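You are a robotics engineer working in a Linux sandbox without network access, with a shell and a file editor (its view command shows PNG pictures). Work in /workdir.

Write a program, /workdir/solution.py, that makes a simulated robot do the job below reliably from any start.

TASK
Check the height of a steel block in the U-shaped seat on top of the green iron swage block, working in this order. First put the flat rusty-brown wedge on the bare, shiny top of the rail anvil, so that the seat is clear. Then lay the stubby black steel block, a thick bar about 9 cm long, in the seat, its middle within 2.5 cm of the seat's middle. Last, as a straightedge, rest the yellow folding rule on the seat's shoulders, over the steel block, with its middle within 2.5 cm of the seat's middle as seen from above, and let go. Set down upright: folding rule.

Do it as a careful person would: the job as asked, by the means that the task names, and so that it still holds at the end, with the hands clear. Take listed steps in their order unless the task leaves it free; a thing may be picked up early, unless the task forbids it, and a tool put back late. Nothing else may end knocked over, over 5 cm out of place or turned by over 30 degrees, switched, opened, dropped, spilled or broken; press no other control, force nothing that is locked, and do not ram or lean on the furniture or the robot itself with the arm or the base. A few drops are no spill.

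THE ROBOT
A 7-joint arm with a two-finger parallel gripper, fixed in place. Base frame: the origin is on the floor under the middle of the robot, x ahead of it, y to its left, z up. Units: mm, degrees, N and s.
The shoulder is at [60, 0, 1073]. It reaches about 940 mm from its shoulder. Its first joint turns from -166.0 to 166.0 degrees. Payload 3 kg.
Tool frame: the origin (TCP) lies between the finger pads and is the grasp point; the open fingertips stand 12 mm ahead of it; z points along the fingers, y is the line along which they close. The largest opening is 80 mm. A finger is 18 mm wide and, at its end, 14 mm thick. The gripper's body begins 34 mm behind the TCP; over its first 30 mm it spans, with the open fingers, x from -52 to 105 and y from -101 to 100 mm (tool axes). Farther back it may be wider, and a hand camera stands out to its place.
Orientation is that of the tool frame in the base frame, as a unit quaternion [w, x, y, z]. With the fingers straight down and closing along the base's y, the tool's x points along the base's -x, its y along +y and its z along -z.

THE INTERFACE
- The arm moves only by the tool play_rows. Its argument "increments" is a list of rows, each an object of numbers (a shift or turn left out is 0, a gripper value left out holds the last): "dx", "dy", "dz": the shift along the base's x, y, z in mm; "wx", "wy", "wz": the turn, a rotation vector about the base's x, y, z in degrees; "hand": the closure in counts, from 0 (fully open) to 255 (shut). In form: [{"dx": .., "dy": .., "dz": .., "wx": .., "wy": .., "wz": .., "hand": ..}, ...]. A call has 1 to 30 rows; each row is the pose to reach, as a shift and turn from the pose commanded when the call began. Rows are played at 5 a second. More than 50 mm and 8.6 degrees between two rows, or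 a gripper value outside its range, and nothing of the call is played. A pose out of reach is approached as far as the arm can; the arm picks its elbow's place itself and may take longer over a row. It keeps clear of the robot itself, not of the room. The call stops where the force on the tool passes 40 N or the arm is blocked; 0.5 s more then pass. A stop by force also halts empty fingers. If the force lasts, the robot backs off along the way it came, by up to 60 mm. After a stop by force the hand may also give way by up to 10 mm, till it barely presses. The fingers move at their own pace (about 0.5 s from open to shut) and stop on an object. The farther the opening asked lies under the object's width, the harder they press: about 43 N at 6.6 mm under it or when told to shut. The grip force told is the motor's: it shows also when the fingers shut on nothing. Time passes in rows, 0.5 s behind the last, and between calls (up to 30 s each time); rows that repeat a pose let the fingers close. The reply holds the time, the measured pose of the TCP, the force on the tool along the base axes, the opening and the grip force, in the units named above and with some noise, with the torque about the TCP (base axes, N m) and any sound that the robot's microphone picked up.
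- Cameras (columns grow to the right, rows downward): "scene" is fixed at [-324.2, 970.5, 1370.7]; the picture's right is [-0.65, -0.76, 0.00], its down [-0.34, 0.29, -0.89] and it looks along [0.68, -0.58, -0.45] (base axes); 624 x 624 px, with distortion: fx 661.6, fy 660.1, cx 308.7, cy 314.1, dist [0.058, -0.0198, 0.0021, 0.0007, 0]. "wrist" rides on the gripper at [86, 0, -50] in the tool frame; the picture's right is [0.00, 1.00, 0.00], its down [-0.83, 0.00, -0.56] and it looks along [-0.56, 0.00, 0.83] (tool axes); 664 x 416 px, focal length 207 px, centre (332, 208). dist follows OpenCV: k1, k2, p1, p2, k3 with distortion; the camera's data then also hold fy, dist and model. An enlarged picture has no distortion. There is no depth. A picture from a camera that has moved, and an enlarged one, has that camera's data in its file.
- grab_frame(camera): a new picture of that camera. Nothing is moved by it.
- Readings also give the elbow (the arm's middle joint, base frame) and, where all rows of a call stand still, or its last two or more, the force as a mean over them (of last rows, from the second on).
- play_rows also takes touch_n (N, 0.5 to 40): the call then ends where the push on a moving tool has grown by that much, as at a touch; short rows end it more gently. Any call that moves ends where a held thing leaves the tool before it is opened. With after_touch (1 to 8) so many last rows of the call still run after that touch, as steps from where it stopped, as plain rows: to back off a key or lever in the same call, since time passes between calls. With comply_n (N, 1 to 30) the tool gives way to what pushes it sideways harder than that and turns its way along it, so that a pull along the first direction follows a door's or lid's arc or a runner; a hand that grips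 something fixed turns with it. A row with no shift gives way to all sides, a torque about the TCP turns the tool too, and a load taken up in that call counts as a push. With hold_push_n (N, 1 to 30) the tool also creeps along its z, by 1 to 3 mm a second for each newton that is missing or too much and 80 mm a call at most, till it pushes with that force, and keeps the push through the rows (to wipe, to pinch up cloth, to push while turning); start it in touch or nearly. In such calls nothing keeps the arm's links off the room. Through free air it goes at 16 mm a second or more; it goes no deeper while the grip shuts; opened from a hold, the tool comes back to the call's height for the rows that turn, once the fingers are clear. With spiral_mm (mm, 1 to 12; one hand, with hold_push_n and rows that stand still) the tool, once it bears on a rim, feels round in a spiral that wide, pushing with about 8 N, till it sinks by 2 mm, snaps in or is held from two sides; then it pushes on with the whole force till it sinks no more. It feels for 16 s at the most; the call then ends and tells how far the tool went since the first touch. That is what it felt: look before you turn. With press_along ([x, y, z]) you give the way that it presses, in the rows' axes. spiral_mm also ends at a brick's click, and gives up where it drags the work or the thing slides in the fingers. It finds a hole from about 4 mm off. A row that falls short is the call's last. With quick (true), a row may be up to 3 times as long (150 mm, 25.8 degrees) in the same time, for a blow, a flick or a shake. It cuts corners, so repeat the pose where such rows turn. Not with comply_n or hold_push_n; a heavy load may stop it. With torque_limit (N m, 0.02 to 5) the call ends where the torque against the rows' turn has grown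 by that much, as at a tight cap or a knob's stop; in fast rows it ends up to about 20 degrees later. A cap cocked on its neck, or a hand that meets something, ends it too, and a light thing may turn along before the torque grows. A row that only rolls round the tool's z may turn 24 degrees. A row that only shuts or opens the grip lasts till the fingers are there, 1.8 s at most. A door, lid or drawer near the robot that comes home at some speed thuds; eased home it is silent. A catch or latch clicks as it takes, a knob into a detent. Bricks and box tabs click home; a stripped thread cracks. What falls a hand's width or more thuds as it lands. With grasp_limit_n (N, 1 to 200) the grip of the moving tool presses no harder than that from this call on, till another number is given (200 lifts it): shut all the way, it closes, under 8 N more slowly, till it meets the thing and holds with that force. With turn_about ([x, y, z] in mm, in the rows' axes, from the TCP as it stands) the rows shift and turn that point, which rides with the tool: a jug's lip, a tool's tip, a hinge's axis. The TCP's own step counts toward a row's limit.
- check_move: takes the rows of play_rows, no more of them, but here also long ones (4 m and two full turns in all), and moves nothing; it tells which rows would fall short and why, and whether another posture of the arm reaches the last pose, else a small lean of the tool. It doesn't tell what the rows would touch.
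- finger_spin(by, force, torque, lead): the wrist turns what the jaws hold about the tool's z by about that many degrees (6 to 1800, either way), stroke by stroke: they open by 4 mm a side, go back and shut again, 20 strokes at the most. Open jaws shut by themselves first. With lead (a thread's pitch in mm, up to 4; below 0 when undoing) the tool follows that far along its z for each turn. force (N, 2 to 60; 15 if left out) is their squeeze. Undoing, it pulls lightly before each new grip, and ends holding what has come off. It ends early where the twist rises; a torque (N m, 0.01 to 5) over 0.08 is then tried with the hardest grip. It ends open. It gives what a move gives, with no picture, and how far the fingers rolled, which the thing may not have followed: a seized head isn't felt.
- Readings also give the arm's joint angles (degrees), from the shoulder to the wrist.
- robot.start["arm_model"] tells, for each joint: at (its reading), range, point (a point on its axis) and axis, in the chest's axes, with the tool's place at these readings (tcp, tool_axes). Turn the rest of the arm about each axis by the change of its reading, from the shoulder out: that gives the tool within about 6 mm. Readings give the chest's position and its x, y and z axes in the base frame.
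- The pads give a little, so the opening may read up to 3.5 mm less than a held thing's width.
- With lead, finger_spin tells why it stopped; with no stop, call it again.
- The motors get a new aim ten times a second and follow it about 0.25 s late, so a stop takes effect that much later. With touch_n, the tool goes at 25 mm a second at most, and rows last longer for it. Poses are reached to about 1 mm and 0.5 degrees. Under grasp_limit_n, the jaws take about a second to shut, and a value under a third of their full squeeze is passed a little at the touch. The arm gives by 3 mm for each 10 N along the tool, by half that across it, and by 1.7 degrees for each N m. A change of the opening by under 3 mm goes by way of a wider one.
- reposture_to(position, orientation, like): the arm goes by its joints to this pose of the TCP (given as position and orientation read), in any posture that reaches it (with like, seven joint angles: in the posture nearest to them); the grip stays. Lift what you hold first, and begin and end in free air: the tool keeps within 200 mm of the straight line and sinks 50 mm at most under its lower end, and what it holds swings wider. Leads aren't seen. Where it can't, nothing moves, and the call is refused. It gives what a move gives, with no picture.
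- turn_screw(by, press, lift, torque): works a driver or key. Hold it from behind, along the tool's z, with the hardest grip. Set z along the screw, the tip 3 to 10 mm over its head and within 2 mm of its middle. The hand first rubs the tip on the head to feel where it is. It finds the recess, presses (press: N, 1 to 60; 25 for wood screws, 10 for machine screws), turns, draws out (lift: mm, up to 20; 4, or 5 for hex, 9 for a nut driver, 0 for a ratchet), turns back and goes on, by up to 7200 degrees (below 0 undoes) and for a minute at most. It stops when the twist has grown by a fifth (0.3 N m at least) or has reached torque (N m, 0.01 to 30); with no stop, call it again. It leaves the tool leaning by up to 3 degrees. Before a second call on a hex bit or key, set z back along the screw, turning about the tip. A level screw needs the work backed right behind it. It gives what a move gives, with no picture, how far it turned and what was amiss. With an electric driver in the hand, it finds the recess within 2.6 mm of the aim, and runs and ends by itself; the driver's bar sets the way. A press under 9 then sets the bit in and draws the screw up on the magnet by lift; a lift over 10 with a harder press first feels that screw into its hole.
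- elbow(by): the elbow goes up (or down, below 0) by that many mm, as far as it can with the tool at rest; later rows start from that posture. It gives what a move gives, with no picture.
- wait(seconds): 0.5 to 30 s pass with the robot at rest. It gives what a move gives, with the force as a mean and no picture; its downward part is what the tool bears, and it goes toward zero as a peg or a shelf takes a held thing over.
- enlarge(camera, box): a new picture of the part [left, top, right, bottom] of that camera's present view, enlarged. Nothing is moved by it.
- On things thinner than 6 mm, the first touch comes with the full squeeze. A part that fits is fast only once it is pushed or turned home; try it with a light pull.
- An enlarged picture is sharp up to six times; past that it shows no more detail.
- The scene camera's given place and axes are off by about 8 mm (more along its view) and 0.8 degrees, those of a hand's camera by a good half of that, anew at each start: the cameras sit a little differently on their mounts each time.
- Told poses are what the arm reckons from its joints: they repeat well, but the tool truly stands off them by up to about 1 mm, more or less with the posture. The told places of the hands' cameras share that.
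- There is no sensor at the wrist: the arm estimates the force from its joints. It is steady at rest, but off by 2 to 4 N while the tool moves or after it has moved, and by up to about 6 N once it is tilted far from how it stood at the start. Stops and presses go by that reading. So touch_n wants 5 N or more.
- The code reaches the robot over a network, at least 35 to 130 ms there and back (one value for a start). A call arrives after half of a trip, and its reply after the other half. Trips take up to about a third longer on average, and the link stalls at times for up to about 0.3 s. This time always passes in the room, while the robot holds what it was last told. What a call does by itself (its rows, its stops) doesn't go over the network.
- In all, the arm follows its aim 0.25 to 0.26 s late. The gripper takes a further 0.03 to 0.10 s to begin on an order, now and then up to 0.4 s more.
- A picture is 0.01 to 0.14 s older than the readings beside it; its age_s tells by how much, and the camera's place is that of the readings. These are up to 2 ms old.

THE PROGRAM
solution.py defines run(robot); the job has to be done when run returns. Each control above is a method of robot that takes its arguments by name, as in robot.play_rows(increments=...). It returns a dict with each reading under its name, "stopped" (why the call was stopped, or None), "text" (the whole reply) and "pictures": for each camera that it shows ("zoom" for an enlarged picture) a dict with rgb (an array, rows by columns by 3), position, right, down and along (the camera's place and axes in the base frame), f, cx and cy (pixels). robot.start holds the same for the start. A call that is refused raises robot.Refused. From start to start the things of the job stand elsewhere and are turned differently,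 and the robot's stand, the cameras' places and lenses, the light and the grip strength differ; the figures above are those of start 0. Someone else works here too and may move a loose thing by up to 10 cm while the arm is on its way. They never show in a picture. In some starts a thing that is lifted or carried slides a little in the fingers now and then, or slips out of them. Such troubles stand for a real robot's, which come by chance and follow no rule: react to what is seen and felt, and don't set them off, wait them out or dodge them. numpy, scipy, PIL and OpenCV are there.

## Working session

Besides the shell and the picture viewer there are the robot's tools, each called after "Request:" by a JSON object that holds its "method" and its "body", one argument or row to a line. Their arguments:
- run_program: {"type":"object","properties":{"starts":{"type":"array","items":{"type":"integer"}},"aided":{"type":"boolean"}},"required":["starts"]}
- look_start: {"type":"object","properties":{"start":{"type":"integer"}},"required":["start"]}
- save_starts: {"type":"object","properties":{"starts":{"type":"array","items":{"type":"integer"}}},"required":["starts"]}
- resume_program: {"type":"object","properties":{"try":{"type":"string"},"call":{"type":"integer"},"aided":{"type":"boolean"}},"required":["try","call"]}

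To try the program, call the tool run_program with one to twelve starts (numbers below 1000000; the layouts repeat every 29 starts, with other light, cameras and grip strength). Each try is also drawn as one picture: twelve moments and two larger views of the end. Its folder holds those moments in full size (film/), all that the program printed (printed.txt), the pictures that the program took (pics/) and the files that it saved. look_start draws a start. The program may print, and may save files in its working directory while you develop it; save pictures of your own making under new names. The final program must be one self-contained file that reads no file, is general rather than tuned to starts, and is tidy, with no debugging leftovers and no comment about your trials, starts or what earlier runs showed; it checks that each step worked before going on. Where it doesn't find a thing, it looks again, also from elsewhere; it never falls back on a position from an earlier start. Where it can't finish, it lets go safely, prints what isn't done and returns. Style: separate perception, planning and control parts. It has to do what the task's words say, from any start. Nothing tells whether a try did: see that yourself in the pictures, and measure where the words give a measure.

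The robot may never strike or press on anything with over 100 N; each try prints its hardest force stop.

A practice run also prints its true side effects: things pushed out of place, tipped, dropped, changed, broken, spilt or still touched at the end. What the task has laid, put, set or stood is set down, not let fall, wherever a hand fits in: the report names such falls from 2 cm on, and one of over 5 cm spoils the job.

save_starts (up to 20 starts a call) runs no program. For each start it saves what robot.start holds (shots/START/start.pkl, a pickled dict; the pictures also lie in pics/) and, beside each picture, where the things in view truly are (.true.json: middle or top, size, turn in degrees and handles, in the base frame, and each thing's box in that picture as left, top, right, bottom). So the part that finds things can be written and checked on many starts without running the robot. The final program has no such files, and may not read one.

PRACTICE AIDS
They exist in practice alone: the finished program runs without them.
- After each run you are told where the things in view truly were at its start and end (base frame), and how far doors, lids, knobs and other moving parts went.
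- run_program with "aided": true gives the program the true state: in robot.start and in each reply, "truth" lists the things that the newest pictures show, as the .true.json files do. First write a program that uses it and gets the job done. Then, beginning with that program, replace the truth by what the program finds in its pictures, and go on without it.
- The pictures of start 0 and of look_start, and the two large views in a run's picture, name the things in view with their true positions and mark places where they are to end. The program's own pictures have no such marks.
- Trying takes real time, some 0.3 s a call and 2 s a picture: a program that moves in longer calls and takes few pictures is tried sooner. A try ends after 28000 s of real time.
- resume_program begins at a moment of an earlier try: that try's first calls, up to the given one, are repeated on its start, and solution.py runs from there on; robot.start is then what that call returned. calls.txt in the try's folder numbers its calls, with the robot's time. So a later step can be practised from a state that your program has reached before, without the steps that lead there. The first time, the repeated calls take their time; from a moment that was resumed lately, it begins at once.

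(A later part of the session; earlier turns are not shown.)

Request:
{"method": "run_program", "body": {
  "starts": [1003,1017,1029,1036,1040,1041,1042,1051,1066,1078,1084,1099]
}}

```text
start 1003: the program ran to its end; ended at 285 s after 164 calls; force stops 0; side effects: none; picture: runs/029_start1003/film.png
truly, at the start (base frame, mm): rusty wedge middle [311.0, 445.0, 1019.0], turned 135.0 degrees; anvil face top [306.0, 665.0, 845.0], turned 92.0 degrees; stubby steel bar middle [547.0, 471.0, 718.0], turned 135.0 degrees; swage groove top [311.0, 445.0, 985.0], turned 92.0 degrees; folding rule middle [792.0, 226.0, 722.0], turned 135.0 degrees; swage block middle [312.0, 424.0, 931.0], turned 92.0 degrees
truly, at the end (base frame, mm): rusty wedge middle [304.0, 664.0, 849.0], turned 91.0 degrees; anvil face top [306.0, 665.0, 845.0], turned 92.0 degrees; stubby steel bar middle [325.0, 445.0, 997.0], turned -178.0 degrees; swage groove top [311.0, 445.0, 985.0], turned 92.0 degrees; folding rule middle [312.0, 443.0, 1032.0], turned 92.0 degrees; swage block middle [312.0, 424.0, 930.0], turned 92.0 degrees
truly, parts that move: chain link turns from 0 (shut) to 80 (open) degrees: 2 at the start, 2 to 2 on the way, 2 at the end; chain link turns from 0 (shut) to 80 (open) degrees: -1 at the start, -1 to -1 on the way, -1 at the end; chain link turns from 0 (shut) to 80 (open) degrees: 5.3 at the start, 5.3 to 5.3 on the way, 5.3 at the end; chain link turns from 0 (shut) to 80 (open) degrees: -6.9 at the start, -6.9 to -6.9 on the way, -6.9 at the end; chain link turns from 0 (shut) to 80 (open) degrees: 2 at the start, 1.7 to 2 on the way, 1.7 at the end; chain link turns from 0 (shut) to 80 (open) degrees: 0 at the start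, 0 to 0 on the way, 0 at the end; chain link turns from 0 (shut) to 80 (open) degrees: -3.7 at the start, -3.7 to -3.7 on the way, -3.7 at the end; chain link turns from 0 (shut) to 80 (open) degrees: 1.7 at the start, 1.7 to 1.7 on the way, 1.7 at the end
Done.

start 1017: the program ran to its end; ended at 281 s after 164 calls; force stops 0; side effects: none; picture: runs/029_start1017/film.png
truly, at the start (base frame, mm): rusty wedge middle [382.0, 374.0, 1019.0], turned 135.0 degrees; anvil face top [376.0, 594.0, 845.0], turned 92.0 degrees; stubby steel bar middle [618.0, 400.0, 718.0], turned 135.0 degrees; swage groove top [382.0, 374.0, 985.0], turned 92.0 degrees; folding rule middle [863.0, 156.0, 722.0], turned 135.0 degrees; swage block middle [383.0, 353.0, 931.0], turned 92.0 degrees
truly, at the end (base frame, mm): rusty wedge middle [374.0, 591.0, 849.0], turned 91.0 degrees; anvil face top [376.0, 594.0, 845.0], turned 92.0 degrees; stubby steel bar middle [395.0, 375.0, 997.0], turned -178.0 degrees; swage groove top [382.0, 374.0, 985.0], turned 92.0 degrees; folding rule middle [383.0, 369.0, 1032.0], turned 92.0 degrees; swage block middle [383.0, 353.0, 930.0], turned 92.0 degrees
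truly, parts that move: chain link turns from 0 (shut) to 80 (open) degrees: 0 at the start, 0 to 0 on the way, 0 at the end; chain link turns from 0 (shut) to 80 (open) degrees: -3.7 at the start, -3.7 to -3.7 on the way, -3.7 at the end; chain link turns from 0 (shut) to 80 (open) degrees: 2 at the start, 2 to 2 on the way, 2 at the end; chain link turns from 0 (shut) to 80 (open) degrees: -6.9 at the start, -6.9 to -6.9 on the way, -6.9 at the end; chain link turns from 0 (shut) to 80 (open) degrees: 5.3 at the start, 5.3 to 5.3 on the way, 5.3 at the end; chain link turns from 0 (shut) to 80 (open) degrees: -1 at the start, -1 to -1 on the way, -1 at the end; chain link turns from 0 (shut) to 80 (open) degrees: 2 at the start, 2 to 2 on the way, 2 at the end; chain link turns from 0 (shut) to 80 (open) degrees: -5 at the start, -5 to -5 on the way, -5 at the end
Done.

start 1029: the program ran to its end; ended at 339 s after 191 calls; force stops 0; side effects: none; picture: runs/029_start1029/film.png
truly, at the start (base frame, mm): rusty wedge middle [585.0, 195.0, 1019.0], turned 90.0 degrees; anvil face top [736.0, 354.0, 845.0], turned 47.0 degrees; stubby steel bar middle [770.0, 46.0, 718.0], turned 90.0 degrees; swage groove top [585.0, 194.0, 985.0], turned 47.0 degrees; folding rule middle [770.0, -300.0, 722.0], turned 90.0 degrees; swage block middle [570.0, 179.0, 931.0], turned 47.0 degrees
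truly, at the end (base frame, mm): rusty wedge middle [734.0, 353.0, 849.0], turned 47.0 degrees; anvil face top [736.0, 354.0, 845.0], turned 47.0 degrees; stubby steel bar middle [595.0, 185.0, 997.0], turned 137.0 degrees; swage groove top [585.0, 194.0, 985.0], turned 47.0 degrees; folding rule middle [583.0, 191.0, 1032.0], turned 47.0 degrees; swage block middle [570.0, 179.0, 930.0], turned 47.0 degrees
truly, parts that move: chain link turns from 0 (shut) to 80 (open) degrees: 0 at the start, 0 to 0 on the way, 0 at the end; chain link turns from 0 (shut) to 80 (open) degrees: -3.7 at the start, -3.7 to -3.7 on the way, -3.7 at the end; chain link turns from 0 (shut) to 80 (open) degrees: 2 at the start, 2 to 2 on the way, 2 at the end; chain link turns from 0 (shut) to 80 (open) degrees: -6.9 at the start, -6.9 to -6.9 on the way, -6.9 at the end; chain link turns from 0 (shut) to 80 (open) degrees: 5.3 at the start, 5.3 to 5.3 on the way, 5.3 at the end; chain link turns from 0 (shut) to 80 (open) degrees: -1 at the start, -1 to -1 on the way, -1 at the end; chain link turns from 0 (shut) to 80 (open) degrees: 2 at the start, 2 to 2 on the way, 2 at the end; chain link turns from 0 (shut) to 80 (open) degrees: -5 at the start, -5 to -5 on the way, -5 at the end
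The wedge: the arm fell short (out of reach).
Done.

start 1036: the program ran to its end; ended at 284 s after 165 calls; force stops 0; side effects: none; picture: runs/029_start1036/film.png
truly, at the start (base frame, mm): rusty wedge middle [485.0, 145.0, 1019.0], turned 90.0 degrees; anvil face top [636.0, 304.0, 845.0], turned 47.0 degrees; stubby steel bar middle [670.0, -4.0, 718.0], turned 90.0 degrees; swage groove top [485.0, 144.0, 985.0], turned 47.0 degrees; folding rule middle [670.0, -350.0, 722.0], turned 90.0 degrees; swage block middle [470.0, 129.0, 931.0], turned 47.0 degrees
truly, at the end (base frame, mm): rusty wedge middle [633.0, 304.0, 849.0], turned 47.0 degrees; anvil face top [636.0, 304.0, 845.0], turned 47.0 degrees; stubby steel bar middle [495.0, 135.0, 997.0], turned 137.0 degrees; swage groove top [485.0, 144.0, 985.0], turned 47.0 degrees; folding rule middle [482.0, 141.0, 1032.0], turned 47.0 degrees; swage block middle [470.0, 129.0, 930.0], turned 47.0 degrees
truly, parts that move: chain link turns from 0 (shut) to 80 (open) degrees: -6.9 at the start, -6.9 to -6.9 on the way, -6.9 at the end; chain link turns from 0 (shut) to 80 (open) degrees: -1 at the start, -1 to -1 on the way, -1 at the end; chain link turns from 0 (shut) to 80 (open) degrees: 1.7 at the start, 1.7 to 1.7 on the way, 1.7 at the end; chain link turns from 0 (shut) to 80 (open) degrees: 2.5 at the start, 2.5 to 2.5 on the way, 2.5 at the end; chain link turns from 0 (shut) to 80 (open) degrees: -5 at the start, -5 to -5 on the way, -5 at the end; chain link turns from 0 (shut) to 80 (open) degrees: 2 at the start, 2 to 2 on the way, 2 at the end; chain link turns from 0 (shut) to 80 (open) degrees: 2 at the start, 2 to 2 on the way, 2 at the end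; chain link turns from 0 (shut) to 80 (open) degrees: 5.3 at the start, 5.3 to 5.3 on the way, 5.3 at the end
Done.

start 1040: the program ran to its end; ended at 281 s after 164 calls; force stops 0; side effects: none; picture: runs/029_start1040/film.png
truly, at the start (base frame, mm): rusty wedge middle [346.0, 480.0, 1019.0], turned 135.0 degrees; anvil face top [341.0, 700.0, 845.0], turned 92.0 degrees; stubby steel bar middle [583.0, 506.0, 718.0], turned 135.0 degrees; swage groove top [347.0, 480.0, 985.0], turned 92.0 degrees; folding rule middle [827.0, 262.0, 722.0], turned 135.0 degrees; swage block middle [347.0, 459.0, 931.0], turned 92.0 degrees
truly, at the end (base frame, mm): rusty wedge middle [339.0, 699.0, 849.0], turned 92.0 degrees; anvil face top [341.0, 700.0, 845.0], turned 92.0 degrees; stubby steel bar middle [360.0, 481.0, 997.0], turned -178.0 degrees; swage groove top [347.0, 480.0, 985.0], turned 92.0 degrees; folding rule middle [347.0, 476.0, 1032.0], turned 92.0 degrees; swage block middle [347.0, 459.0, 930.0], turned 92.0 degrees
truly, parts that move: chain link turns from 0 (shut) to 80 (open) degrees: 2 at the start, 2 to 2 on the way, 2 at the end; chain link turns from 0 (shut) to 80 (open) degrees: -1 at the start, -1 to -1 on the way, -1 at the end; chain link turns from 0 (shut) to 80 (open) degrees: 5.3 at the start, 5.3 to 5.3 on the way, 5.3 at the end; chain link turns from 0 (shut) to 80 (open) degrees: -6.9 at the start, -6.9 to -6.9 on the way, -6.9 at the end; chain link turns from 0 (shut) to 80 (open) degrees: 2 at the start, 2 to 2 on the way, 2 at the end; chain link turns from 0 (shut) to 80 (open) degrees: 0 at the start, 0 to 0 on the way, 0 at the end; chain link turns from 0 (shut) to 80 (open)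 degrees: -3.7 at the start, -3.7 to -3.7 on the way, -3.7 at the end; chain link turns from 0 (shut) to 80 (open) degrees: 2 at the start, 2 to 2 on the way, 2 at the end
Done.

start 1041: the program ran to its end; ended at 442 s after 271 calls; force stops 0; side effects: none; picture: runs/029_start1041/film.png
truly, at the start (base frame, mm): rusty wedge middle [240.0, 516.0, 1019.0], turned 135.0 degrees; anvil face top [235.0, 735.0, 845.0], turned 92.0 degrees; stubby steel bar middle [477.0, 542.0, 718.0], turned 135.0 degrees; swage groove top [241.0, 515.0, 985.0], turned 92.0 degrees; folding rule middle [721.0, 297.0, 722.0], turned 135.0 degrees; swage block middle [241.0, 494.0, 931.0], turned 92.0 degrees
truly, at the end (base frame, mm): rusty wedge middle [233.0, 733.0, 849.0], turned 92.0 degrees; anvil face top [235.0, 735.0, 845.0], turned 92.0 degrees; stubby steel bar middle [250.0, 515.0, 997.0], turned -179.0 degrees; swage groove top [241.0, 515.0, 985.0], turned 92.0 degrees; folding rule middle [241.0, 513.0, 1032.0], turned 92.0 degrees; swage block middle [241.0, 494.0, 930.0], turned 92.0 degrees
truly, parts that move: chain link turns from 0 (shut) to 80 (open) degrees: 2 at the start, 2 to 2 on the way, 2 at the end; chain link turns from 0 (shut) to 80 (open) degrees: 2 at the start, 2 to 2 on the way, 2 at the end; chain link turns from 0 (shut) to 80 (open) degrees: -1 at the start, -1 to -1 on the way, -1 at the end; chain link turns from 0 (shut) to 80 (open) degrees: 5.3 at the start, 5.3 to 5.3 on the way, 5.3 at the end; chain link turns from 0 (shut) to 80 (open) degrees: 0 at the start, 0 to 0 on the way, 0 at the end; chain link turns from 0 (shut) to 80 (open) degrees: -3.7 at the start, -3.7 to -3.7 on the way,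 -3.7 at the end; chain link turns from 0 (shut) to 80 (open) degrees: -6.9 at the start, -6.9 to -6.9 on the way, -6.9 at the end; chain link turns from 0 (shut) to 80 (open) degrees: 2 at the start, 2 to 2 on the way, 2 at the end
The steel block: it slipped out of the fingers.
The steel block: it slipped out of the fingers.
Done.

start 1042: the program ran to its end; ended at 273 s after 164 calls; force stops 0; side effects: none; picture: runs/029_start1042/film.png
truly, at the start (base frame, mm): rusty wedge middle [311.0, 516.0, 1019.0], turned 135.0 degrees; anvil face top [306.0, 735.0, 845.0], turned 92.0 degrees; stubby steel bar middle [547.0, 542.0, 718.0], turned 135.0 degrees; swage groove top [311.0, 515.0, 985.0], turned 92.0 degrees; folding rule middle [792.0, 297.0, 722.0], turned 135.0 degrees; swage block middle [312.0, 494.0, 931.0], turned 92.0 degrees
truly, at the end (base frame, mm): rusty wedge middle [304.0, 732.0, 849.0], turned 91.0 degrees; anvil face top [306.0, 735.0, 845.0], turned 92.0 degrees; stubby steel bar middle [324.0, 516.0, 997.0], turned -178.0 degrees; swage groove top [311.0, 515.0, 985.0], turned 92.0 degrees; folding rule middle [311.0, 510.0, 1032.0], turned 92.0 degrees; swage block middle [312.0, 494.0, 930.0], turned 92.0 degrees
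truly, parts that move: chain link turns from 0 (shut) to 80 (open) degrees: 2 at the start, 2 to 2 on the way, 2 at the end; chain link turns from 0 (shut) to 80 (open) degrees: -5 at the start, -5 to -5 on the way, -5 at the end; chain link turns from 0 (shut) to 80 (open) degrees: 2 at the start, 2 to 2 on the way, 2 at the end; chain link turns from 0 (shut) to 80 (open) degrees: 2.5 at the start, 2.5 to 2.5 on the way, 2.5 at the end; chain link turns from 0 (shut) to 80 (open) degrees: -0.8 at the start, -0.8 to -0.8 on the way, -0.8 at the end; chain link turns from 0 (shut) to 80 (open) degrees: 1.7 at the start, 1.7 to 1.7 on the way, 1.7 at the end; chain link turns from 0 (shut) to 80 (open) degrees: 2 at the start, 2 to 2 on the way, 2 at the end; chain link turns from 0 (shut) to 80 (open) degrees: -1 at the start, -1 to -1 on the way, -1 at the end
Done.

start 1051: the program ran to its end; ended at 588 s after 371 calls; force stops 0; side effects: none; picture: runs/029_start1051/film.png
truly, at the start (base frame, mm): rusty wedge middle [346.0, 480.0, 1019.0], turned 135.0 degrees; anvil face top [341.0, 700.0, 845.0], turned 92.0 degrees; stubby steel bar middle [583.0, 506.0, 718.0], turned 135.0 degrees; swage groove top [347.0, 480.0, 985.0], turned 92.0 degrees; folding rule middle [827.0, 262.0, 722.0], turned 135.0 degrees; swage block middle [347.0, 459.0, 931.0], turned 92.0 degrees
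truly, at the end (base frame, mm): rusty wedge middle [340.0, 698.0, 849.0], turned 92.0 degrees; anvil face top [341.0, 700.0, 845.0], turned 92.0 degrees; stubby steel bar middle [358.0, 480.0, 997.0], turned -178.0 degrees; swage groove top [347.0, 480.0, 985.0], turned 92.0 degrees; folding rule middle [347.0, 476.0, 1032.0], turned 92.0 degrees; swage block middle [347.0, 459.0, 930.0], turned 92.0 degrees
truly, parts that move: chain link turns from 0 (shut) to 80 (open) degrees: 2 at the start, 2 to 2 on the way, 2 at the end; chain link turns from 0 (shut) to 80 (open) degrees: -1 at the start, -1 to -1 on the way, -1 at the end; chain link turns from 0 (shut) to 80 (open) degrees: 5.3 at the start, 5.3 to 5.3 on the way, 5.3 at the end; chain link turns from 0 (shut) to 80 (open) degrees: -6.9 at the start, -6.9 to -6.9 on the way, -6.9 at the end; chain link turns from 0 (shut) to 80 (open) degrees: 2 at the start, 0 to 2 on the way, 2 at the end; chain link turns from 0 (shut) to 80 (open) degrees: 0 at the start, 0 to 0 on the way, 0 at the end; chain link turns from 0 (shut) to 80 (open) degrees: -3.7 at the start, -3.7 to -3.7 on the way, -3.7 at the end; chain link turns from 0 (shut) to 80 (open) degrees: 2 at the start, 2 to 2 on the way, 2 at the end
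The folding rule: it slipped out of the fingers.
The folding rule: it slipped out of the fingers.
The folding rule: it slipped out of the fingers.
Done.

start 1066: the program ran to its end; ended at 290 s after 164 calls; force stops 0; side effects: none; picture: runs/029_start1066/film.png
truly, at the start (base frame, mm): rusty wedge middle [485.0, 45.0, 1019.0], turned 90.0 degrees; anvil face top [636.0, 204.0, 845.0], turned 47.0 degrees; stubby steel bar middle [670.0, -104.0, 718.0], turned 90.0 degrees; swage groove top [485.0, 45.0, 985.0], turned 47.0 degrees; folding rule middle [670.0, -450.0, 722.0], turned 90.0 degrees; swage block middle [470.0, 29.0, 931.0], turned 47.0 degrees
truly, at the end (base frame, mm): rusty wedge middle [634.0, 204.0, 849.0], turned 48.0 degrees; anvil face top [636.0, 204.0, 845.0], turned 47.0 degrees; stubby steel bar middle [494.0, 36.0, 997.0], turned 137.0 degrees; folding rule middle [482.0, 41.0, 1032.0], turned 47.0 degrees; swage block middle [470.0, 29.0, 930.0], turned 47.0 degrees
truly, parts that move: chain link turns from 0 (shut) to 80 (open) degrees: 2 at the start, 2 to 2 on the way, 2 at the end; chain link turns from 0 (shut) to 80 (open) degrees: 2 at the start, 2 to 2 on the way, 2 at the end; chain link turns from 0 (shut) to 80 (open) degrees: -1 at the start, -1 to -1 on the way, -1 at the end; chain link turns from 0 (shut) to 80 (open) degrees: 5.3 at the start, 5.3 to 5.3 on the way, 5.3 at the end; chain link turns from 0 (shut) to 80 (open) degrees: -6.9 at the start, -6.9 to -6.9 on the way, -6.9 at the end; chain link turns from 0 (shut) to 80 (open) degrees: 0 at the start, 0 to 0 on the way, 0 at the end; chain link turns from 0 (shut) to 80 (open) degrees: -3.7 at the start, -3.7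 to -3.7 on the way, -3.7 at the end; chain link turns from 0 (shut) to 80 (open) degrees: 1.7 at the start, 1.7 to 1.7 on the way, 1.7 at the end
Done.

start 1078: the program ran to its end; ended at 277 s after 164 calls; force stops 0; side effects: none; picture: runs/029_start1078/film.png
truly, at the start (base frame, mm): rusty wedge middle [346.0, 480.0, 1019.0], turned 135.0 degrees; anvil face top [341.0, 700.0, 845.0], turned 92.0 degrees; stubby steel bar middle [583.0, 506.0, 718.0], turned 135.0 degrees; swage groove top [347.0, 480.0, 985.0], turned 92.0 degrees; folding rule middle [827.0, 262.0, 722.0], turned 135.0 degrees; swage block middle [347.0, 459.0, 931.0], turned 92.0 degrees
truly, at the end (base frame, mm): rusty wedge middle [337.0, 700.0, 849.0], turned 92.0 degrees; anvil face top [341.0, 700.0, 845.0], turned 92.0 degrees; stubby steel bar middle [360.0, 481.0, 997.0], turned -178.0 degrees; swage groove top [347.0, 480.0, 985.0], turned 92.0 degrees; folding rule middle [348.0, 476.0, 1032.0], turned 92.0 degrees; swage block middle [347.0, 459.0, 930.0], turned 92.0 degrees
truly, parts that move: chain link turns from 0 (shut) to 80 (open) degrees: 0 at the start, 0 to 0 on the way, 0 at the end; chain link turns from 0 (shut) to 80 (open) degrees: -3.7 at the start, -3.7 to -3.7 on the way, -3.7 at the end; chain link turns from 0 (shut) to 80 (open) degrees: 2 at the start, 2 to 2 on the way, 2 at the end; chain link turns from 0 (shut) to 80 (open) degrees: -6.9 at the start, -6.9 to -6.9 on the way, -6.9 at the end; chain link turns from 0 (shut) to 80 (open) degrees: 5.3 at the start, 5.3 to 5.3 on the way, 5.3 at the end; chain link turns from 0 (shut) to 80 (open) degrees: -1 at the start, -1 to -1 on the way, -1 at the end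; chain link turns from 0 (shut) to 80 (open) degrees: 2 at the start, 2 to 2 on the way, 2 at the end; chain link turns from 0 (shut) to 80 (open) degrees: -5 at the start, -5 to -5 on the way, -5 at the end
Done.

start 1084: the program ran to its end; ended at 657 s after 412 calls; force stops 0; side effects: none; picture: runs/029_start1084/film.png
truly, at the start (base frame, mm): rusty wedge middle [485.0, 95.0, 1019.0], turned 90.0 degrees; anvil face top [636.0, 254.0, 845.0], turned 47.0 degrees; stubby steel bar middle [670.0, -54.0, 718.0], turned 90.0 degrees; swage groove top [485.0, 94.0, 985.0], turned 47.0 degrees; folding rule middle [670.0, -400.0, 722.0], turned 90.0 degrees; swage block middle [470.0, 79.0, 931.0], turned 47.0 degrees
truly, at the end (base frame, mm): rusty wedge middle [635.0, 254.0, 849.0], turned 47.0 degrees; anvil face top [636.0, 254.0, 845.0], turned 47.0 degrees; stubby steel bar middle [493.0, 86.0, 997.0], turned 137.0 degrees; folding rule middle [488.0, 92.0, 1032.0], turned 45.0 degrees; swage block middle [470.0, 79.0, 930.0], turned 47.0 degrees
truly, parts that move: chain link turns from 0 (shut) to 80 (open) degrees: 0 at the start, 0 to 2 on the way, 0 at the end; chain link turns from 0 (shut) to 80 (open) degrees: 2 at the start, 2 to 2 on the way, 2 at the end; chain link turns from 0 (shut) to 80 (open) degrees: -5 at the start, -5 to -5 on the way, -5 at the end; chain link turns from 0 (shut) to 80 (open) degrees: -0.8 at the start, -0.8 to -0.8 on the way, -0.8 at the end; chain link turns from 0 (shut) to 80 (open) degrees: 2.5 at the start, 2.5 to 2.5 on the way, 2.5 at the end; chain link turns from 0 (shut) to 80 (open) degrees: 1.7 at the start, 1.7 to 1.7 on the way, 1.7 at the end; chain link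 turns from 0 (shut) to 80 (open) degrees: -3.7 at the start, -3.7 to -3.7 on the way, -3.7 at the end; chain link turns from 0 (shut) to 80 (open) degrees: -1 at the start, -1 to -1 on the way, -1 at the end
The steel block: it no longer lies where it was seen.
The steel block: it slipped out of the fingers.
The folding rule: it slipped out of the fingers.
The folding rule: it slipped out of the fingers.
The folding rule: it slipped out of the fingers.
Done.

start 1099: the program ran to its end; ended at 291 s after 177 calls; force stops 0; side effects: none; picture: runs/029_start1099/film.png
truly, at the start (base frame, mm): rusty wedge middle [240.0, 516.0, 1019.0], turned 135.0 degrees; anvil face top [235.0, 735.0, 845.0], turned 92.0 degrees; stubby steel bar middle [477.0, 542.0, 718.0], turned 135.0 degrees; swage groove top [241.0, 515.0, 985.0], turned 92.0 degrees; folding rule middle [721.0, 297.0, 722.0], turned 135.0 degrees; swage block middle [241.0, 494.0, 931.0], turned 92.0 degrees
truly, at the end (base frame, mm): rusty wedge middle [232.0, 734.0, 849.0], turned 92.0 degrees; anvil face top [235.0, 735.0, 845.0], turned 92.0 degrees; stubby steel bar middle [254.0, 516.0, 997.0], turned -178.0 degrees; swage groove top [241.0, 515.0, 985.0], turned 92.0 degrees; folding rule middle [241.0, 512.0, 1032.0], turned 92.0 degrees; swage block middle [241.0, 494.0, 930.0], turned 92.0 degrees
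truly, parts that move: chain link turns from 0 (shut) to 80 (open) degrees: 2 at the start, 2 to 2 on the way, 2 at the end; chain link turns from 0 (shut) to 80 (open) degrees: -5 at the start, -5 to -5 on the way, -5 at the end; chain link turns from 0 (shut) to 80 (open) degrees: -0.8 at the start, -0.8 to -0.8 on the way, -0.8 at the end; chain link turns from 0 (shut) to 80 (open) degrees: 2.5 at the start, 2.5 to 2.5 on the way, 2.5 at the end; chain link turns from 0 (shut) to 80 (open) degrees: 1.7 at the start, 1.7 to 1.7 on the way, 1.7 at the end; chain link turns from 0 (shut) to 80 (open) degrees: -3.7 at the start, -3.7 to -3.7 on the way, -3.7 at the end; chain link turns from 0 (shut) to 80 (open) degrees: -1 at the start, -1 to -1 on the way, -1 at the end; chain link turns from 0 (shut) to 80 (open) degrees: 0 at the start, 0 to 0 on the way, 0 at the end
Done.
```

```bash
cd /workdir && cmp solution.py bak/solution_v3.py && echo same && ls runs | tail -15 && cat runs/029_start1029/printed.txt && cat runs/029_start1029/calls.txt | cut -c1-220 | head -60
```

```text
same
028_start267
028_start273
028_start281
029_start1003
029_start1017
029_start1029
029_start1036
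029_start1040
029_start1041
029_start1042
029_start1051
029_start1066
029_start1078
029_start1084
029_start1099
The wedge: the arm fell short (out of reach).
Done.
1 0.1 s enlarge
2 1.7 s reposture_to
3 2.9 s play_rows
4 3.0 s enlarge
5 5.4 s reposture_to
6 6.5 s play_rows
7 6.7 s enlarge
8 9.2 s reposture_to
9 10.4 s play_rows
10 10.5 s enlarge
11 12.8 s reposture_to
12 14.2 s play_rows
13 14.4 s enlarge
14 16.2 s play_rows
15 16.3 s enlarge
16 19.8 s reposture_to
17 21.2 s play_rows
18 21.3 s enlarge
19 23.1 s play_rows
20 23.2 s enlarge
21 26.3 s reposture_to
22 27.8 s play_rows
23 27.9 s enlarge
24 29.7 s play_rows
25 29.8 s enlarge
26 31.0 s reposture_to
27 32.4 s play_rows
28 32.5 s enlarge
29 34.1 s play_rows
30 34.2 s enlarge
31 35.8 s play_rows
32 35.9 s enlarge
33 37.6 s play_rows
34 37.7 s enlarge
35 46.8 s reposture_to
36 48.5 s play_rows
37 48.5 s enlarge
38 48.7 s enlarge
39 50.3 s play_rows
40 50.4 s enlarge
41 50.5 s enlarge
42 52.2 s play_rows
43 52.3 s enlarge
44 52.4 s enlarge
45 54.0 s play_rows
46 54.1 s enlarge
47 54.2 s enlarge
48 56.9 s play_rows
49 58.6 s reposture_to
50 60.0 s play_rows
51 60.1 s enlarge
52 61.7 s play_rows
53 61.8 s enlarge
54 63.4 s play_rows
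55 63.5 s enlarge
56 65.1 s play_rows
57 65.2 s enlarge
58 74.2 s reposture_to
59 75.6 s play_rows
60 76.8 s play_rows
```

```bash
cd /workdir && ls runs/029_start1084 runs/029_start1084/film && cat runs/029_start1084/printed.txt
```

```text
runs/029_start1084:
calls.txt
film
film.png
pics
printed.txt
solution.py

runs/029_start1084/film:
00_0s.png
01_23s.png
02_53s.png
03_80s.png
04_106s.png
05_145s.png
06_208s.png
07_275s.png
08_348s.png
09_432s.png
10_541s.png
11_657s.png
The steel block: it no longer lies where it was seen.
The steel block: it slipped out of the fingers.
The folding rule: it slipped out of the fingers.
The folding rule: it slipped out of the fingers.
The folding rule: it slipped out of the fingers.
Done.
```

View /workdir/runs/029_start1084/film.png

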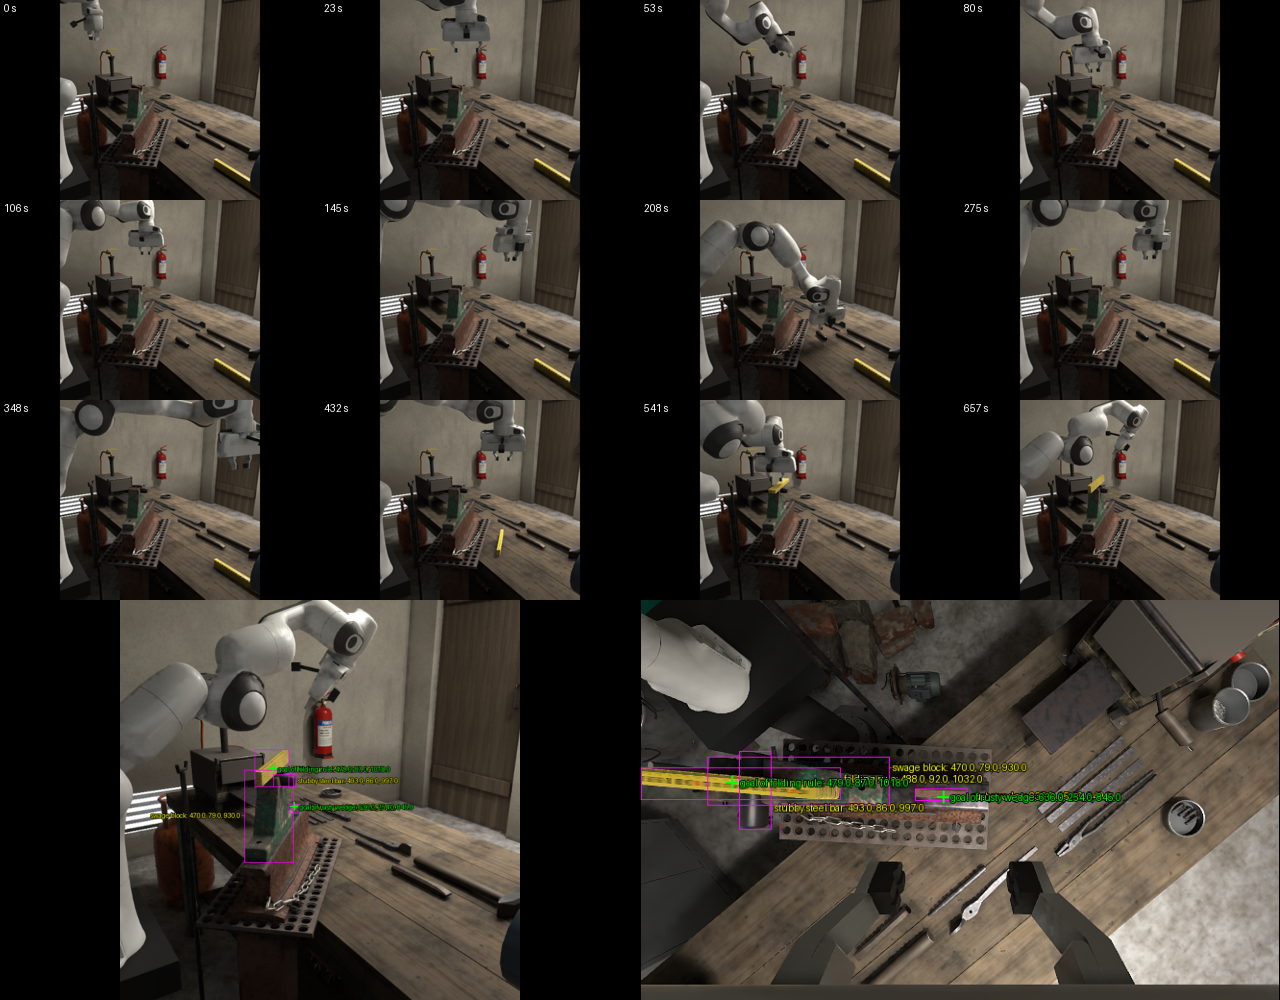

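View /workdir/runs/029_start1029/film.png

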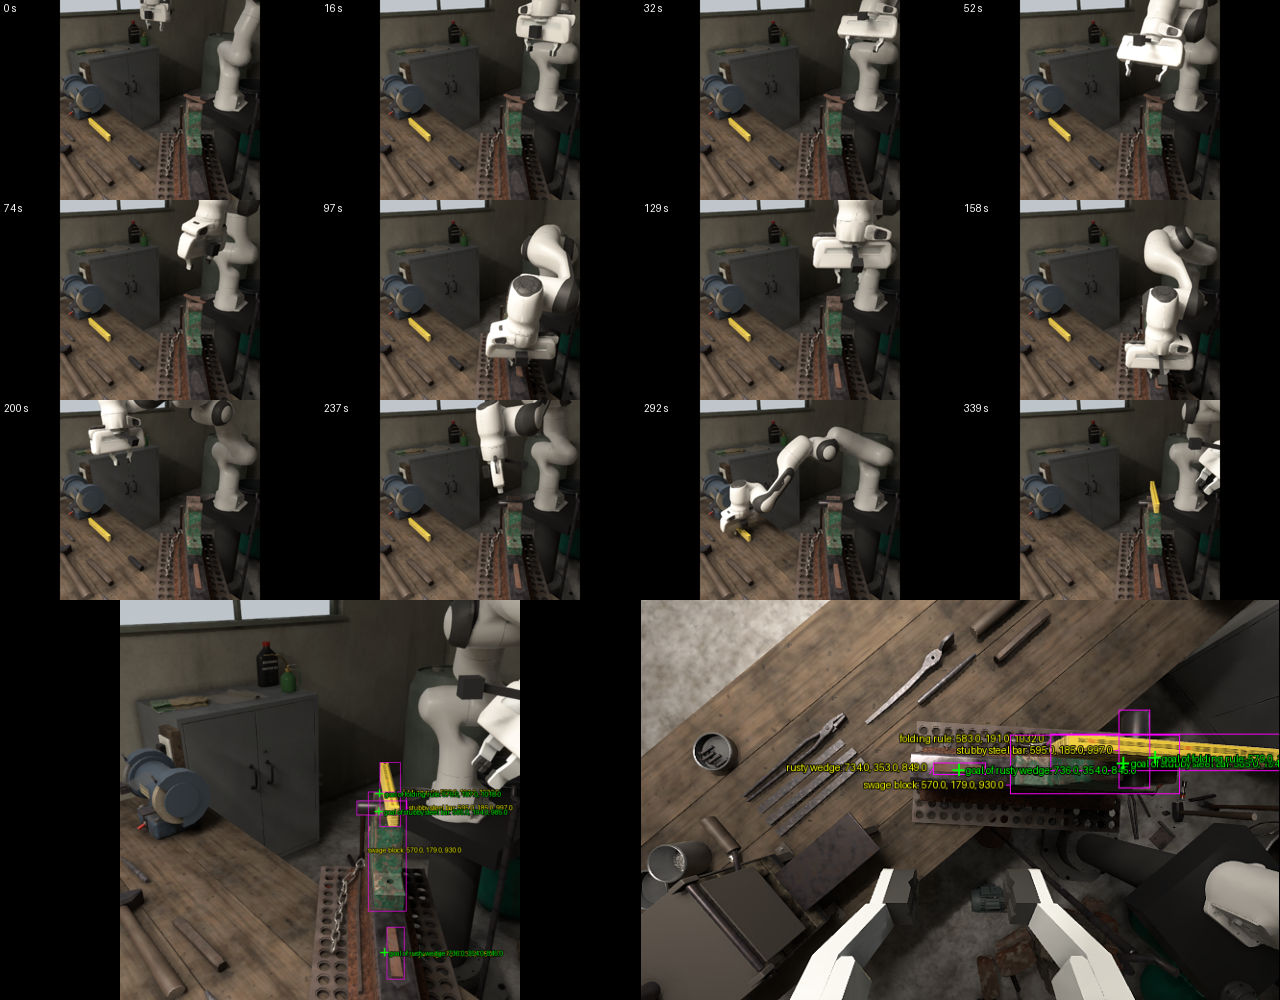

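```bash
cd /workdir && cat runs/029_start1029/calls.txt | sed -n 56,140p | cut -c1-200; cat dev/p3*.py | head -420
```

```text
56 65.1 s play_rows
57 65.2 s enlarge
58 74.2 s reposture_to
59 75.6 s play_rows
60 76.8 s play_rows
61 80.2 s play_rows
62 80.4 s enlarge
63 83.1 s play_rows
64 87.5 s play_rows
65 88.7 s play_rows
66 90.7 s play_rows
67 92.5 s play_rows
68 96.7 s play_rows
69 100.8 s play_rows
70 102.2 s play_rows
71 104.4 s play_rows
72 105.3 s play_rows
73 106.6 s play_rows
74 107.5 s play_rows
75 110.1 s play_rows
76 112.7 s reposture_to
77 114.4 s play_rows
78 114.5 s enlarge
79 116.4 s play_rows
80 116.5 s enlarge
81 118.1 s play_rows
82 118.2 s enlarge
83 119.8 s play_rows
84 119.9 s enlarge
85 129.3 s reposture_to
86 130.5 s play_rows
87 131.9 s play_rows
88 140.4 s play_rows
89 140.5 s enlarge
90 143.1 s play_rows
91 147.4 s play_rows
92 148.6 s play_rows
93 150.6 s play_rows
94 152.3 s play_rows
95 153.9 s play_rows
96 158.1 s play_rows
97 159.5 s play_rows
98 161.5 s play_rows
99 163.9 s play_rows
100 166.3 s reposture_to
101 167.9 s play_rows
102 168.0 s enlarge
103 169.6 s play_rows
104 169.7 s enlarge
105 171.3 s play_rows
106 171.4 s enlarge
107 173.0 s play_rows
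108 173.2 s enlarge
109 177.2 s reposture_to
110 178.9 s play_rows
111 178.9 s enlarge
112 179.1 s enlarge
113 180.9 s play_rows
114 181.0 s enlarge
115 181.2 s enlarge
116 183.0 s play_rows
117 183.1 s enlarge
118 183.2 s enlarge
119 185.0 s play_rows
120 185.1 s enlarge
121 185.2 s enlarge
122 199.7 s reposture_to
123 201.1 s play_rows
124 203.3 s play_rows
125 211.5 s play_rows
126 211.6 s enlarge
127 214.2 s play_rows
128 217.4 s play_rows
129 219.1 s play_rows
130 223.7 s play_rows
131 228.9 s play_rows
132 233.7 s play_rows
133 235.1 s play_rows
134 237.2 s play_rows
135 238.8 s play_rows
136 240.3 s reposture_to
137 241.7 s play_rows
138 241.8 s enlarge
139 243.4 s play_rows
140 243.5 s enlarge
# ------------------------------------------------------------------------------------------
# Control
# ------------------------------------------------------------------------------------------

class Arm:
    """Moves the arm and the fingers and keeps their latest readings."""

    ROW_KEYS = ("dx", "dy", "dz", "wx", "wy", "wz")
    FULL_OPENING = 80

    def __init__(self, robot):
        self.robot = robot
        self.note(robot.start)

    def note(self, reply):
        axes = Rotation.from_quat(np.roll(reply["orientation"], -1)).as_matrix()
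        self.pose = Pose(np.array(reply["position"], float), axes)
        self.joints = np.array(reply["joint angles"], float)
        self.opening, self.squeeze = reply["grip_width"], reply["grip_force"]
        self.stopped = reply.get("stopped")

    def follow(self, path, **options):
        for first in range(0, len(path), 24):
            rows = [dict(zip(self.ROW_KEYS, self.pose.step_to(pose).tolist()))
                    for pose in path[first:first + 24]]
            self.note(self.robot.play_rows(increments=rows + rows[-1:] * 2, **options))
            if self.stopped:
                return

    def move(self, pose, pace=35, **options):
        self.follow(straight(self.pose, pose, pace), **options)

    def swing(self, pose, posture):
        """Goes by the joints to a pose in a given posture; False if the robot finds no way."""
        orientation = np.roll(Rotation.from_matrix(pose.axes).as_quat(), 1)
        try:
            self.note(self.robot.reposture_to(position=pose.position.tolist(),
                                              orientation=orientation.tolist(),
                                              like=posture.tolist()))
        except self.robot.Refused:
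            return False
        return True

    def set_opening(self, opening, squeeze=200):
        counts = int(np.clip(round(255 * (1 - opening / self.FULL_OPENING)), 0, 255))
        self.note(self.robot.play_rows(increments=[{"hand": counts}] * 3, grasp_limit_n=squeeze))


class HandCamera:
    """Takes pictures with the wrist camera, corrected for its mount and its colour cast."""

    def __init__(self, robot, arm):
        self.robot, self.arm = robot, arm
        self.lens = View.of(robot.start["pictures"]["wrist"])
        self.mount = arm.pose.inverse() @ self.lens.eye
        self.error = Pose(np.zeros(3), np.eye(3))
        self.cast = np.ones(3, np.float32)

    def look(self, target=None, radius=None):
        """The whole view, or the part that shows a target with a radius round it."""
        size = np.array(self.lens.image.shape[1::-1])
        middle, half = size / 2, size / 2
        if target is not None:
            lens = replace(self.lens, eye=self.arm.pose @ self.mount)
            depth = max(lens.eye.to_inner(target)[2], 1)
            half = half * np.clip(lens.focal * radius / depth / half[1], 1 / 6, 1)
            middle = np.clip(lens.project(target), half, size - half)
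        box = np.r_[middle - half, middle + half].round().astype(int).tolist()
        picture = self.robot.enlarge(camera="wrist", box=box)["pictures"]["zoom"]
        return View.of(picture).corrected(self.error).balanced(self.cast)


class Hand:
    """Takes the hand to look at things, to pick them up and to set them down."""

    HOVER = 70
    TOUCH = 7
    AROUND = [(0, 1), (0.8, 0), (0, -1), (-0.8, 0)]

    def __init__(self, robot):
        self.arm = Arm(robot)
        self.camera = HandCamera(robot, self.arm)
        self.planner = Planner(robot.start, self.camera.mount)
        self.grip = None

    def follow(self, path):
        """A move through free air."""
        self.arm.follow(path)
        self.check_hold()
        if self.arm.stopped or np.linalg.norm(self.arm.pose.position - path[-1].position) > 12:
            raise Mishap(f"the arm fell short ({self.arm.stopped or 'out of reach'})")

    def move(self, pose, pace=35):
        self.follow(straight(self.arm.pose, pose, pace))

    def check_hold(self):
        if self.grip and (self.arm.opening < 3 or "left the tool" in (self.arm.stopped or "")):
            place = self.arm.pose.to_outer(self.grip.held.position)
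            self.grip = None
            raise Slip(place)

    def rise(self, height=0, pace=35):
        """Goes up to a height, by default the travel height."""
        start = self.arm.pose
        height = height or self.planner.travel_height
        gate = self.planner.gate(start, self.arm.joints, height)
        pose = gate[0] if gate else start.at_height(height)
        if pose is not start:
            self.move(pose, pace)

    def travel(self, ways):
        """Goes up and over to the first of some poses and postures that the robot can get to."""
        self.rise()
        for pose, posture in ways[:6]:
            arrived = self.arm.swing(pose, posture) or (
                self.arm.swing(*self.planner.halfway(self.arm.joints, posture))
                and not self.arm.stopped and self.arm.swing(pose, posture))
            self.check_hold()
            if self.arm.stopped:
                raise Mishap(f"the arm fell short ({self.arm.stopped})")
            if arrived:
                return True
        return False

    def overlook(self, azimuths):
        views = []
        for azimuth in azimuths:
            if self.travel(self.planner.lookouts(azimuth, self.arm.joints)):
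                self.arm.move(self.arm.pose)
                views.append(self.camera.look())
        return views

    def survey(self, target, radii, stops=AROUND, **wishes):
        """For each radius, views of a target from some stops round a place above it."""
        views = [[] for _ in radii]
        height = max(self.planner.travel_height, target[2] + 1.35 * radii[0])
        with suppress(Mishap):
            self.rise(height)
        if self.travel(self.planner.viewpoints(target, height, self.arm.joints, **wishes)):
            middle = self.arm.pose
            spread = np.clip((height - target[2]) / 4, 65, 100)
            for stop in stops:
                self.arm.move(middle.shifted(level_axes(middle.axes[:, 0])[:, :2] @ stop * spread))
                for series, radius in zip(views, radii):
                    series.append(self.camera.look(target, radius))
        return views

    def calibrate(self, target):
        """Finds the error of the camera's mount from views with the hand turned several ways."""
        self.camera.error = Pose(np.zeros(3), np.eye(3))
        views, poses = [], []
        for lean in (0, 0, 40):
            views += self.survey(target, [170], self.AROUND[::2], leans=[lean], unlike=poses)[0]
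            poses.append(self.arm.pose)
        views = self.survey(target, [170])[0] + views
        error = mount_error(views, target)
        if error is None:
            return None
        self.camera.error = error
        return [view.corrected(error) for view in views]

    def approach(self, pose, pickings):
        """Goes above a thing for the first picking in reach; gives its grip and hovering pose."""
        for grip, posture in pickings:
            tool = grip.tool(pose)
            hover = tool.shifted(-self.HOVER * tool.axes[:, 2])
            postures = self.planner.track(posture, straight(tool, hover, 35))
            if postures is None:
                continue
            gate = self.planner.gate(hover, postures[-1], self.planner.travel_height)
            if gate and self.travel([gate]):
                self.arm.set_opening(grip.opening)
                step = hover.step_to(self.arm.pose)
                self.move(hover.stepped(step * min(1, 180 / max(step[2], 1))))
                return grip, hover
        raise Trouble("the hand can't get at it")

    def feel_to(self, pose, pace=8, shortfall=4):
        """A slow move that ends at a touch; tells whether it got there."""
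        self.arm.move(pose, pace, touch_n=self.TOUCH)
        return np.linalg.norm(self.arm.pose.position - pose.position) < shortfall

    def reach_round(self, grip, tool):
        """Brings the open fingers down to a tool pose; tells whether nothing was in their way.

        For the thin wedge they feel for what it lies on and stay just above that."""
        ahead = tool.axes[:, 2]
        if not self.feel_to(tool.shifted(-30 * ahead)):
            return False
        if grip.thing is not WEDGE:
            return self.feel_to(tool, 3)
        deep = self.feel_to(tool.shifted(3 * ahead), 2, shortfall=10)
        self.arm.move(self.arm.pose.shifted(-ahead))
        return deep

    def take(self, grip, tool):
        """Goes down to a tool pose and shuts the fingers; tells whether they hold the thing."""
        hover = self.arm.pose
        if self.reach_round(grip, tool):
            self.arm.set_opening(0, grip.squeeze())
            if self.arm.squeeze > 3 and -5 < self.arm.opening - grip.width < 4:
                self.grip = replace(grip, held=self.arm.pose.inverse() @ tool @ grip.held)
                return True
            self.arm.set_opening(grip.opening)
        self.arm.move(hover, 15)
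        return False

    def carry(self, goals):
        """Brings the held thing over one of its goals; gives the tool's pose for laying it."""
        arm, planner, grip = self.arm, self.planner, self.grip
        shift = planner.way_out(grip.thing, arm.pose @ grip.held)
        if shift.any():
            self.move(arm.pose.shifted(UP * 4))
            self.move(arm.pose.shifted(shift), 10)
        way = planner.carrying(grip, arm.pose, arm.joints, goals)
        placings = planner.placings(grip, arm.pose, goals, arm.joints)
        if placings:
            self.move(arm.pose.shifted(UP * planner.LIFT), 10)
            if way:
                _, path, tool = way
                self.follow(path)
                return tool
            height = planner.travel_height + grip.thing.size[0] / 2
            self.rise(height, 30)
            for _, tool, posture in placings[:10]:
                gate = planner.gate(tool, posture, height)
                if gate and self.travel([gate]):
                    return tool
        raise Mishap("the arm can't bring it to its place")

    def set_down(self, tool):
        """Lowers the held thing till it bears, harder if it has swivelled, and lets go."""
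        if self.arm.pose.position[2] > tool.position[2] + 60:
            self.move(tool.shifted(UP * 35), 25)
        for force in (self.TOUCH, 2 * self.TOUCH):
            self.arm.move(tool.shifted(-UP * 12), 3, touch_n=force)
            self.check_hold()
            if self.arm.pose.position[2] < tool.position[2] + 5:
                break
        self.let_go()

    def put_back(self, pose):
        """Sets the held thing down where it was taken, or else on what is under the hand."""
        try:
            self.set_down(self.carry([(0, pose)]))
        except Mishap:
            if self.grip:
                self.arm.move(self.arm.pose.shifted(-UP * 500), 5, touch_n=self.TOUCH)
                self.let_go()

    def let_go(self):
        grip, self.grip = self.grip, None
        self.arm.set_opening(grip.opening)
        self.arm.move(self.arm.pose.shifted(-self.HOVER * self.arm.pose.axes[:, 2]), 15)
```

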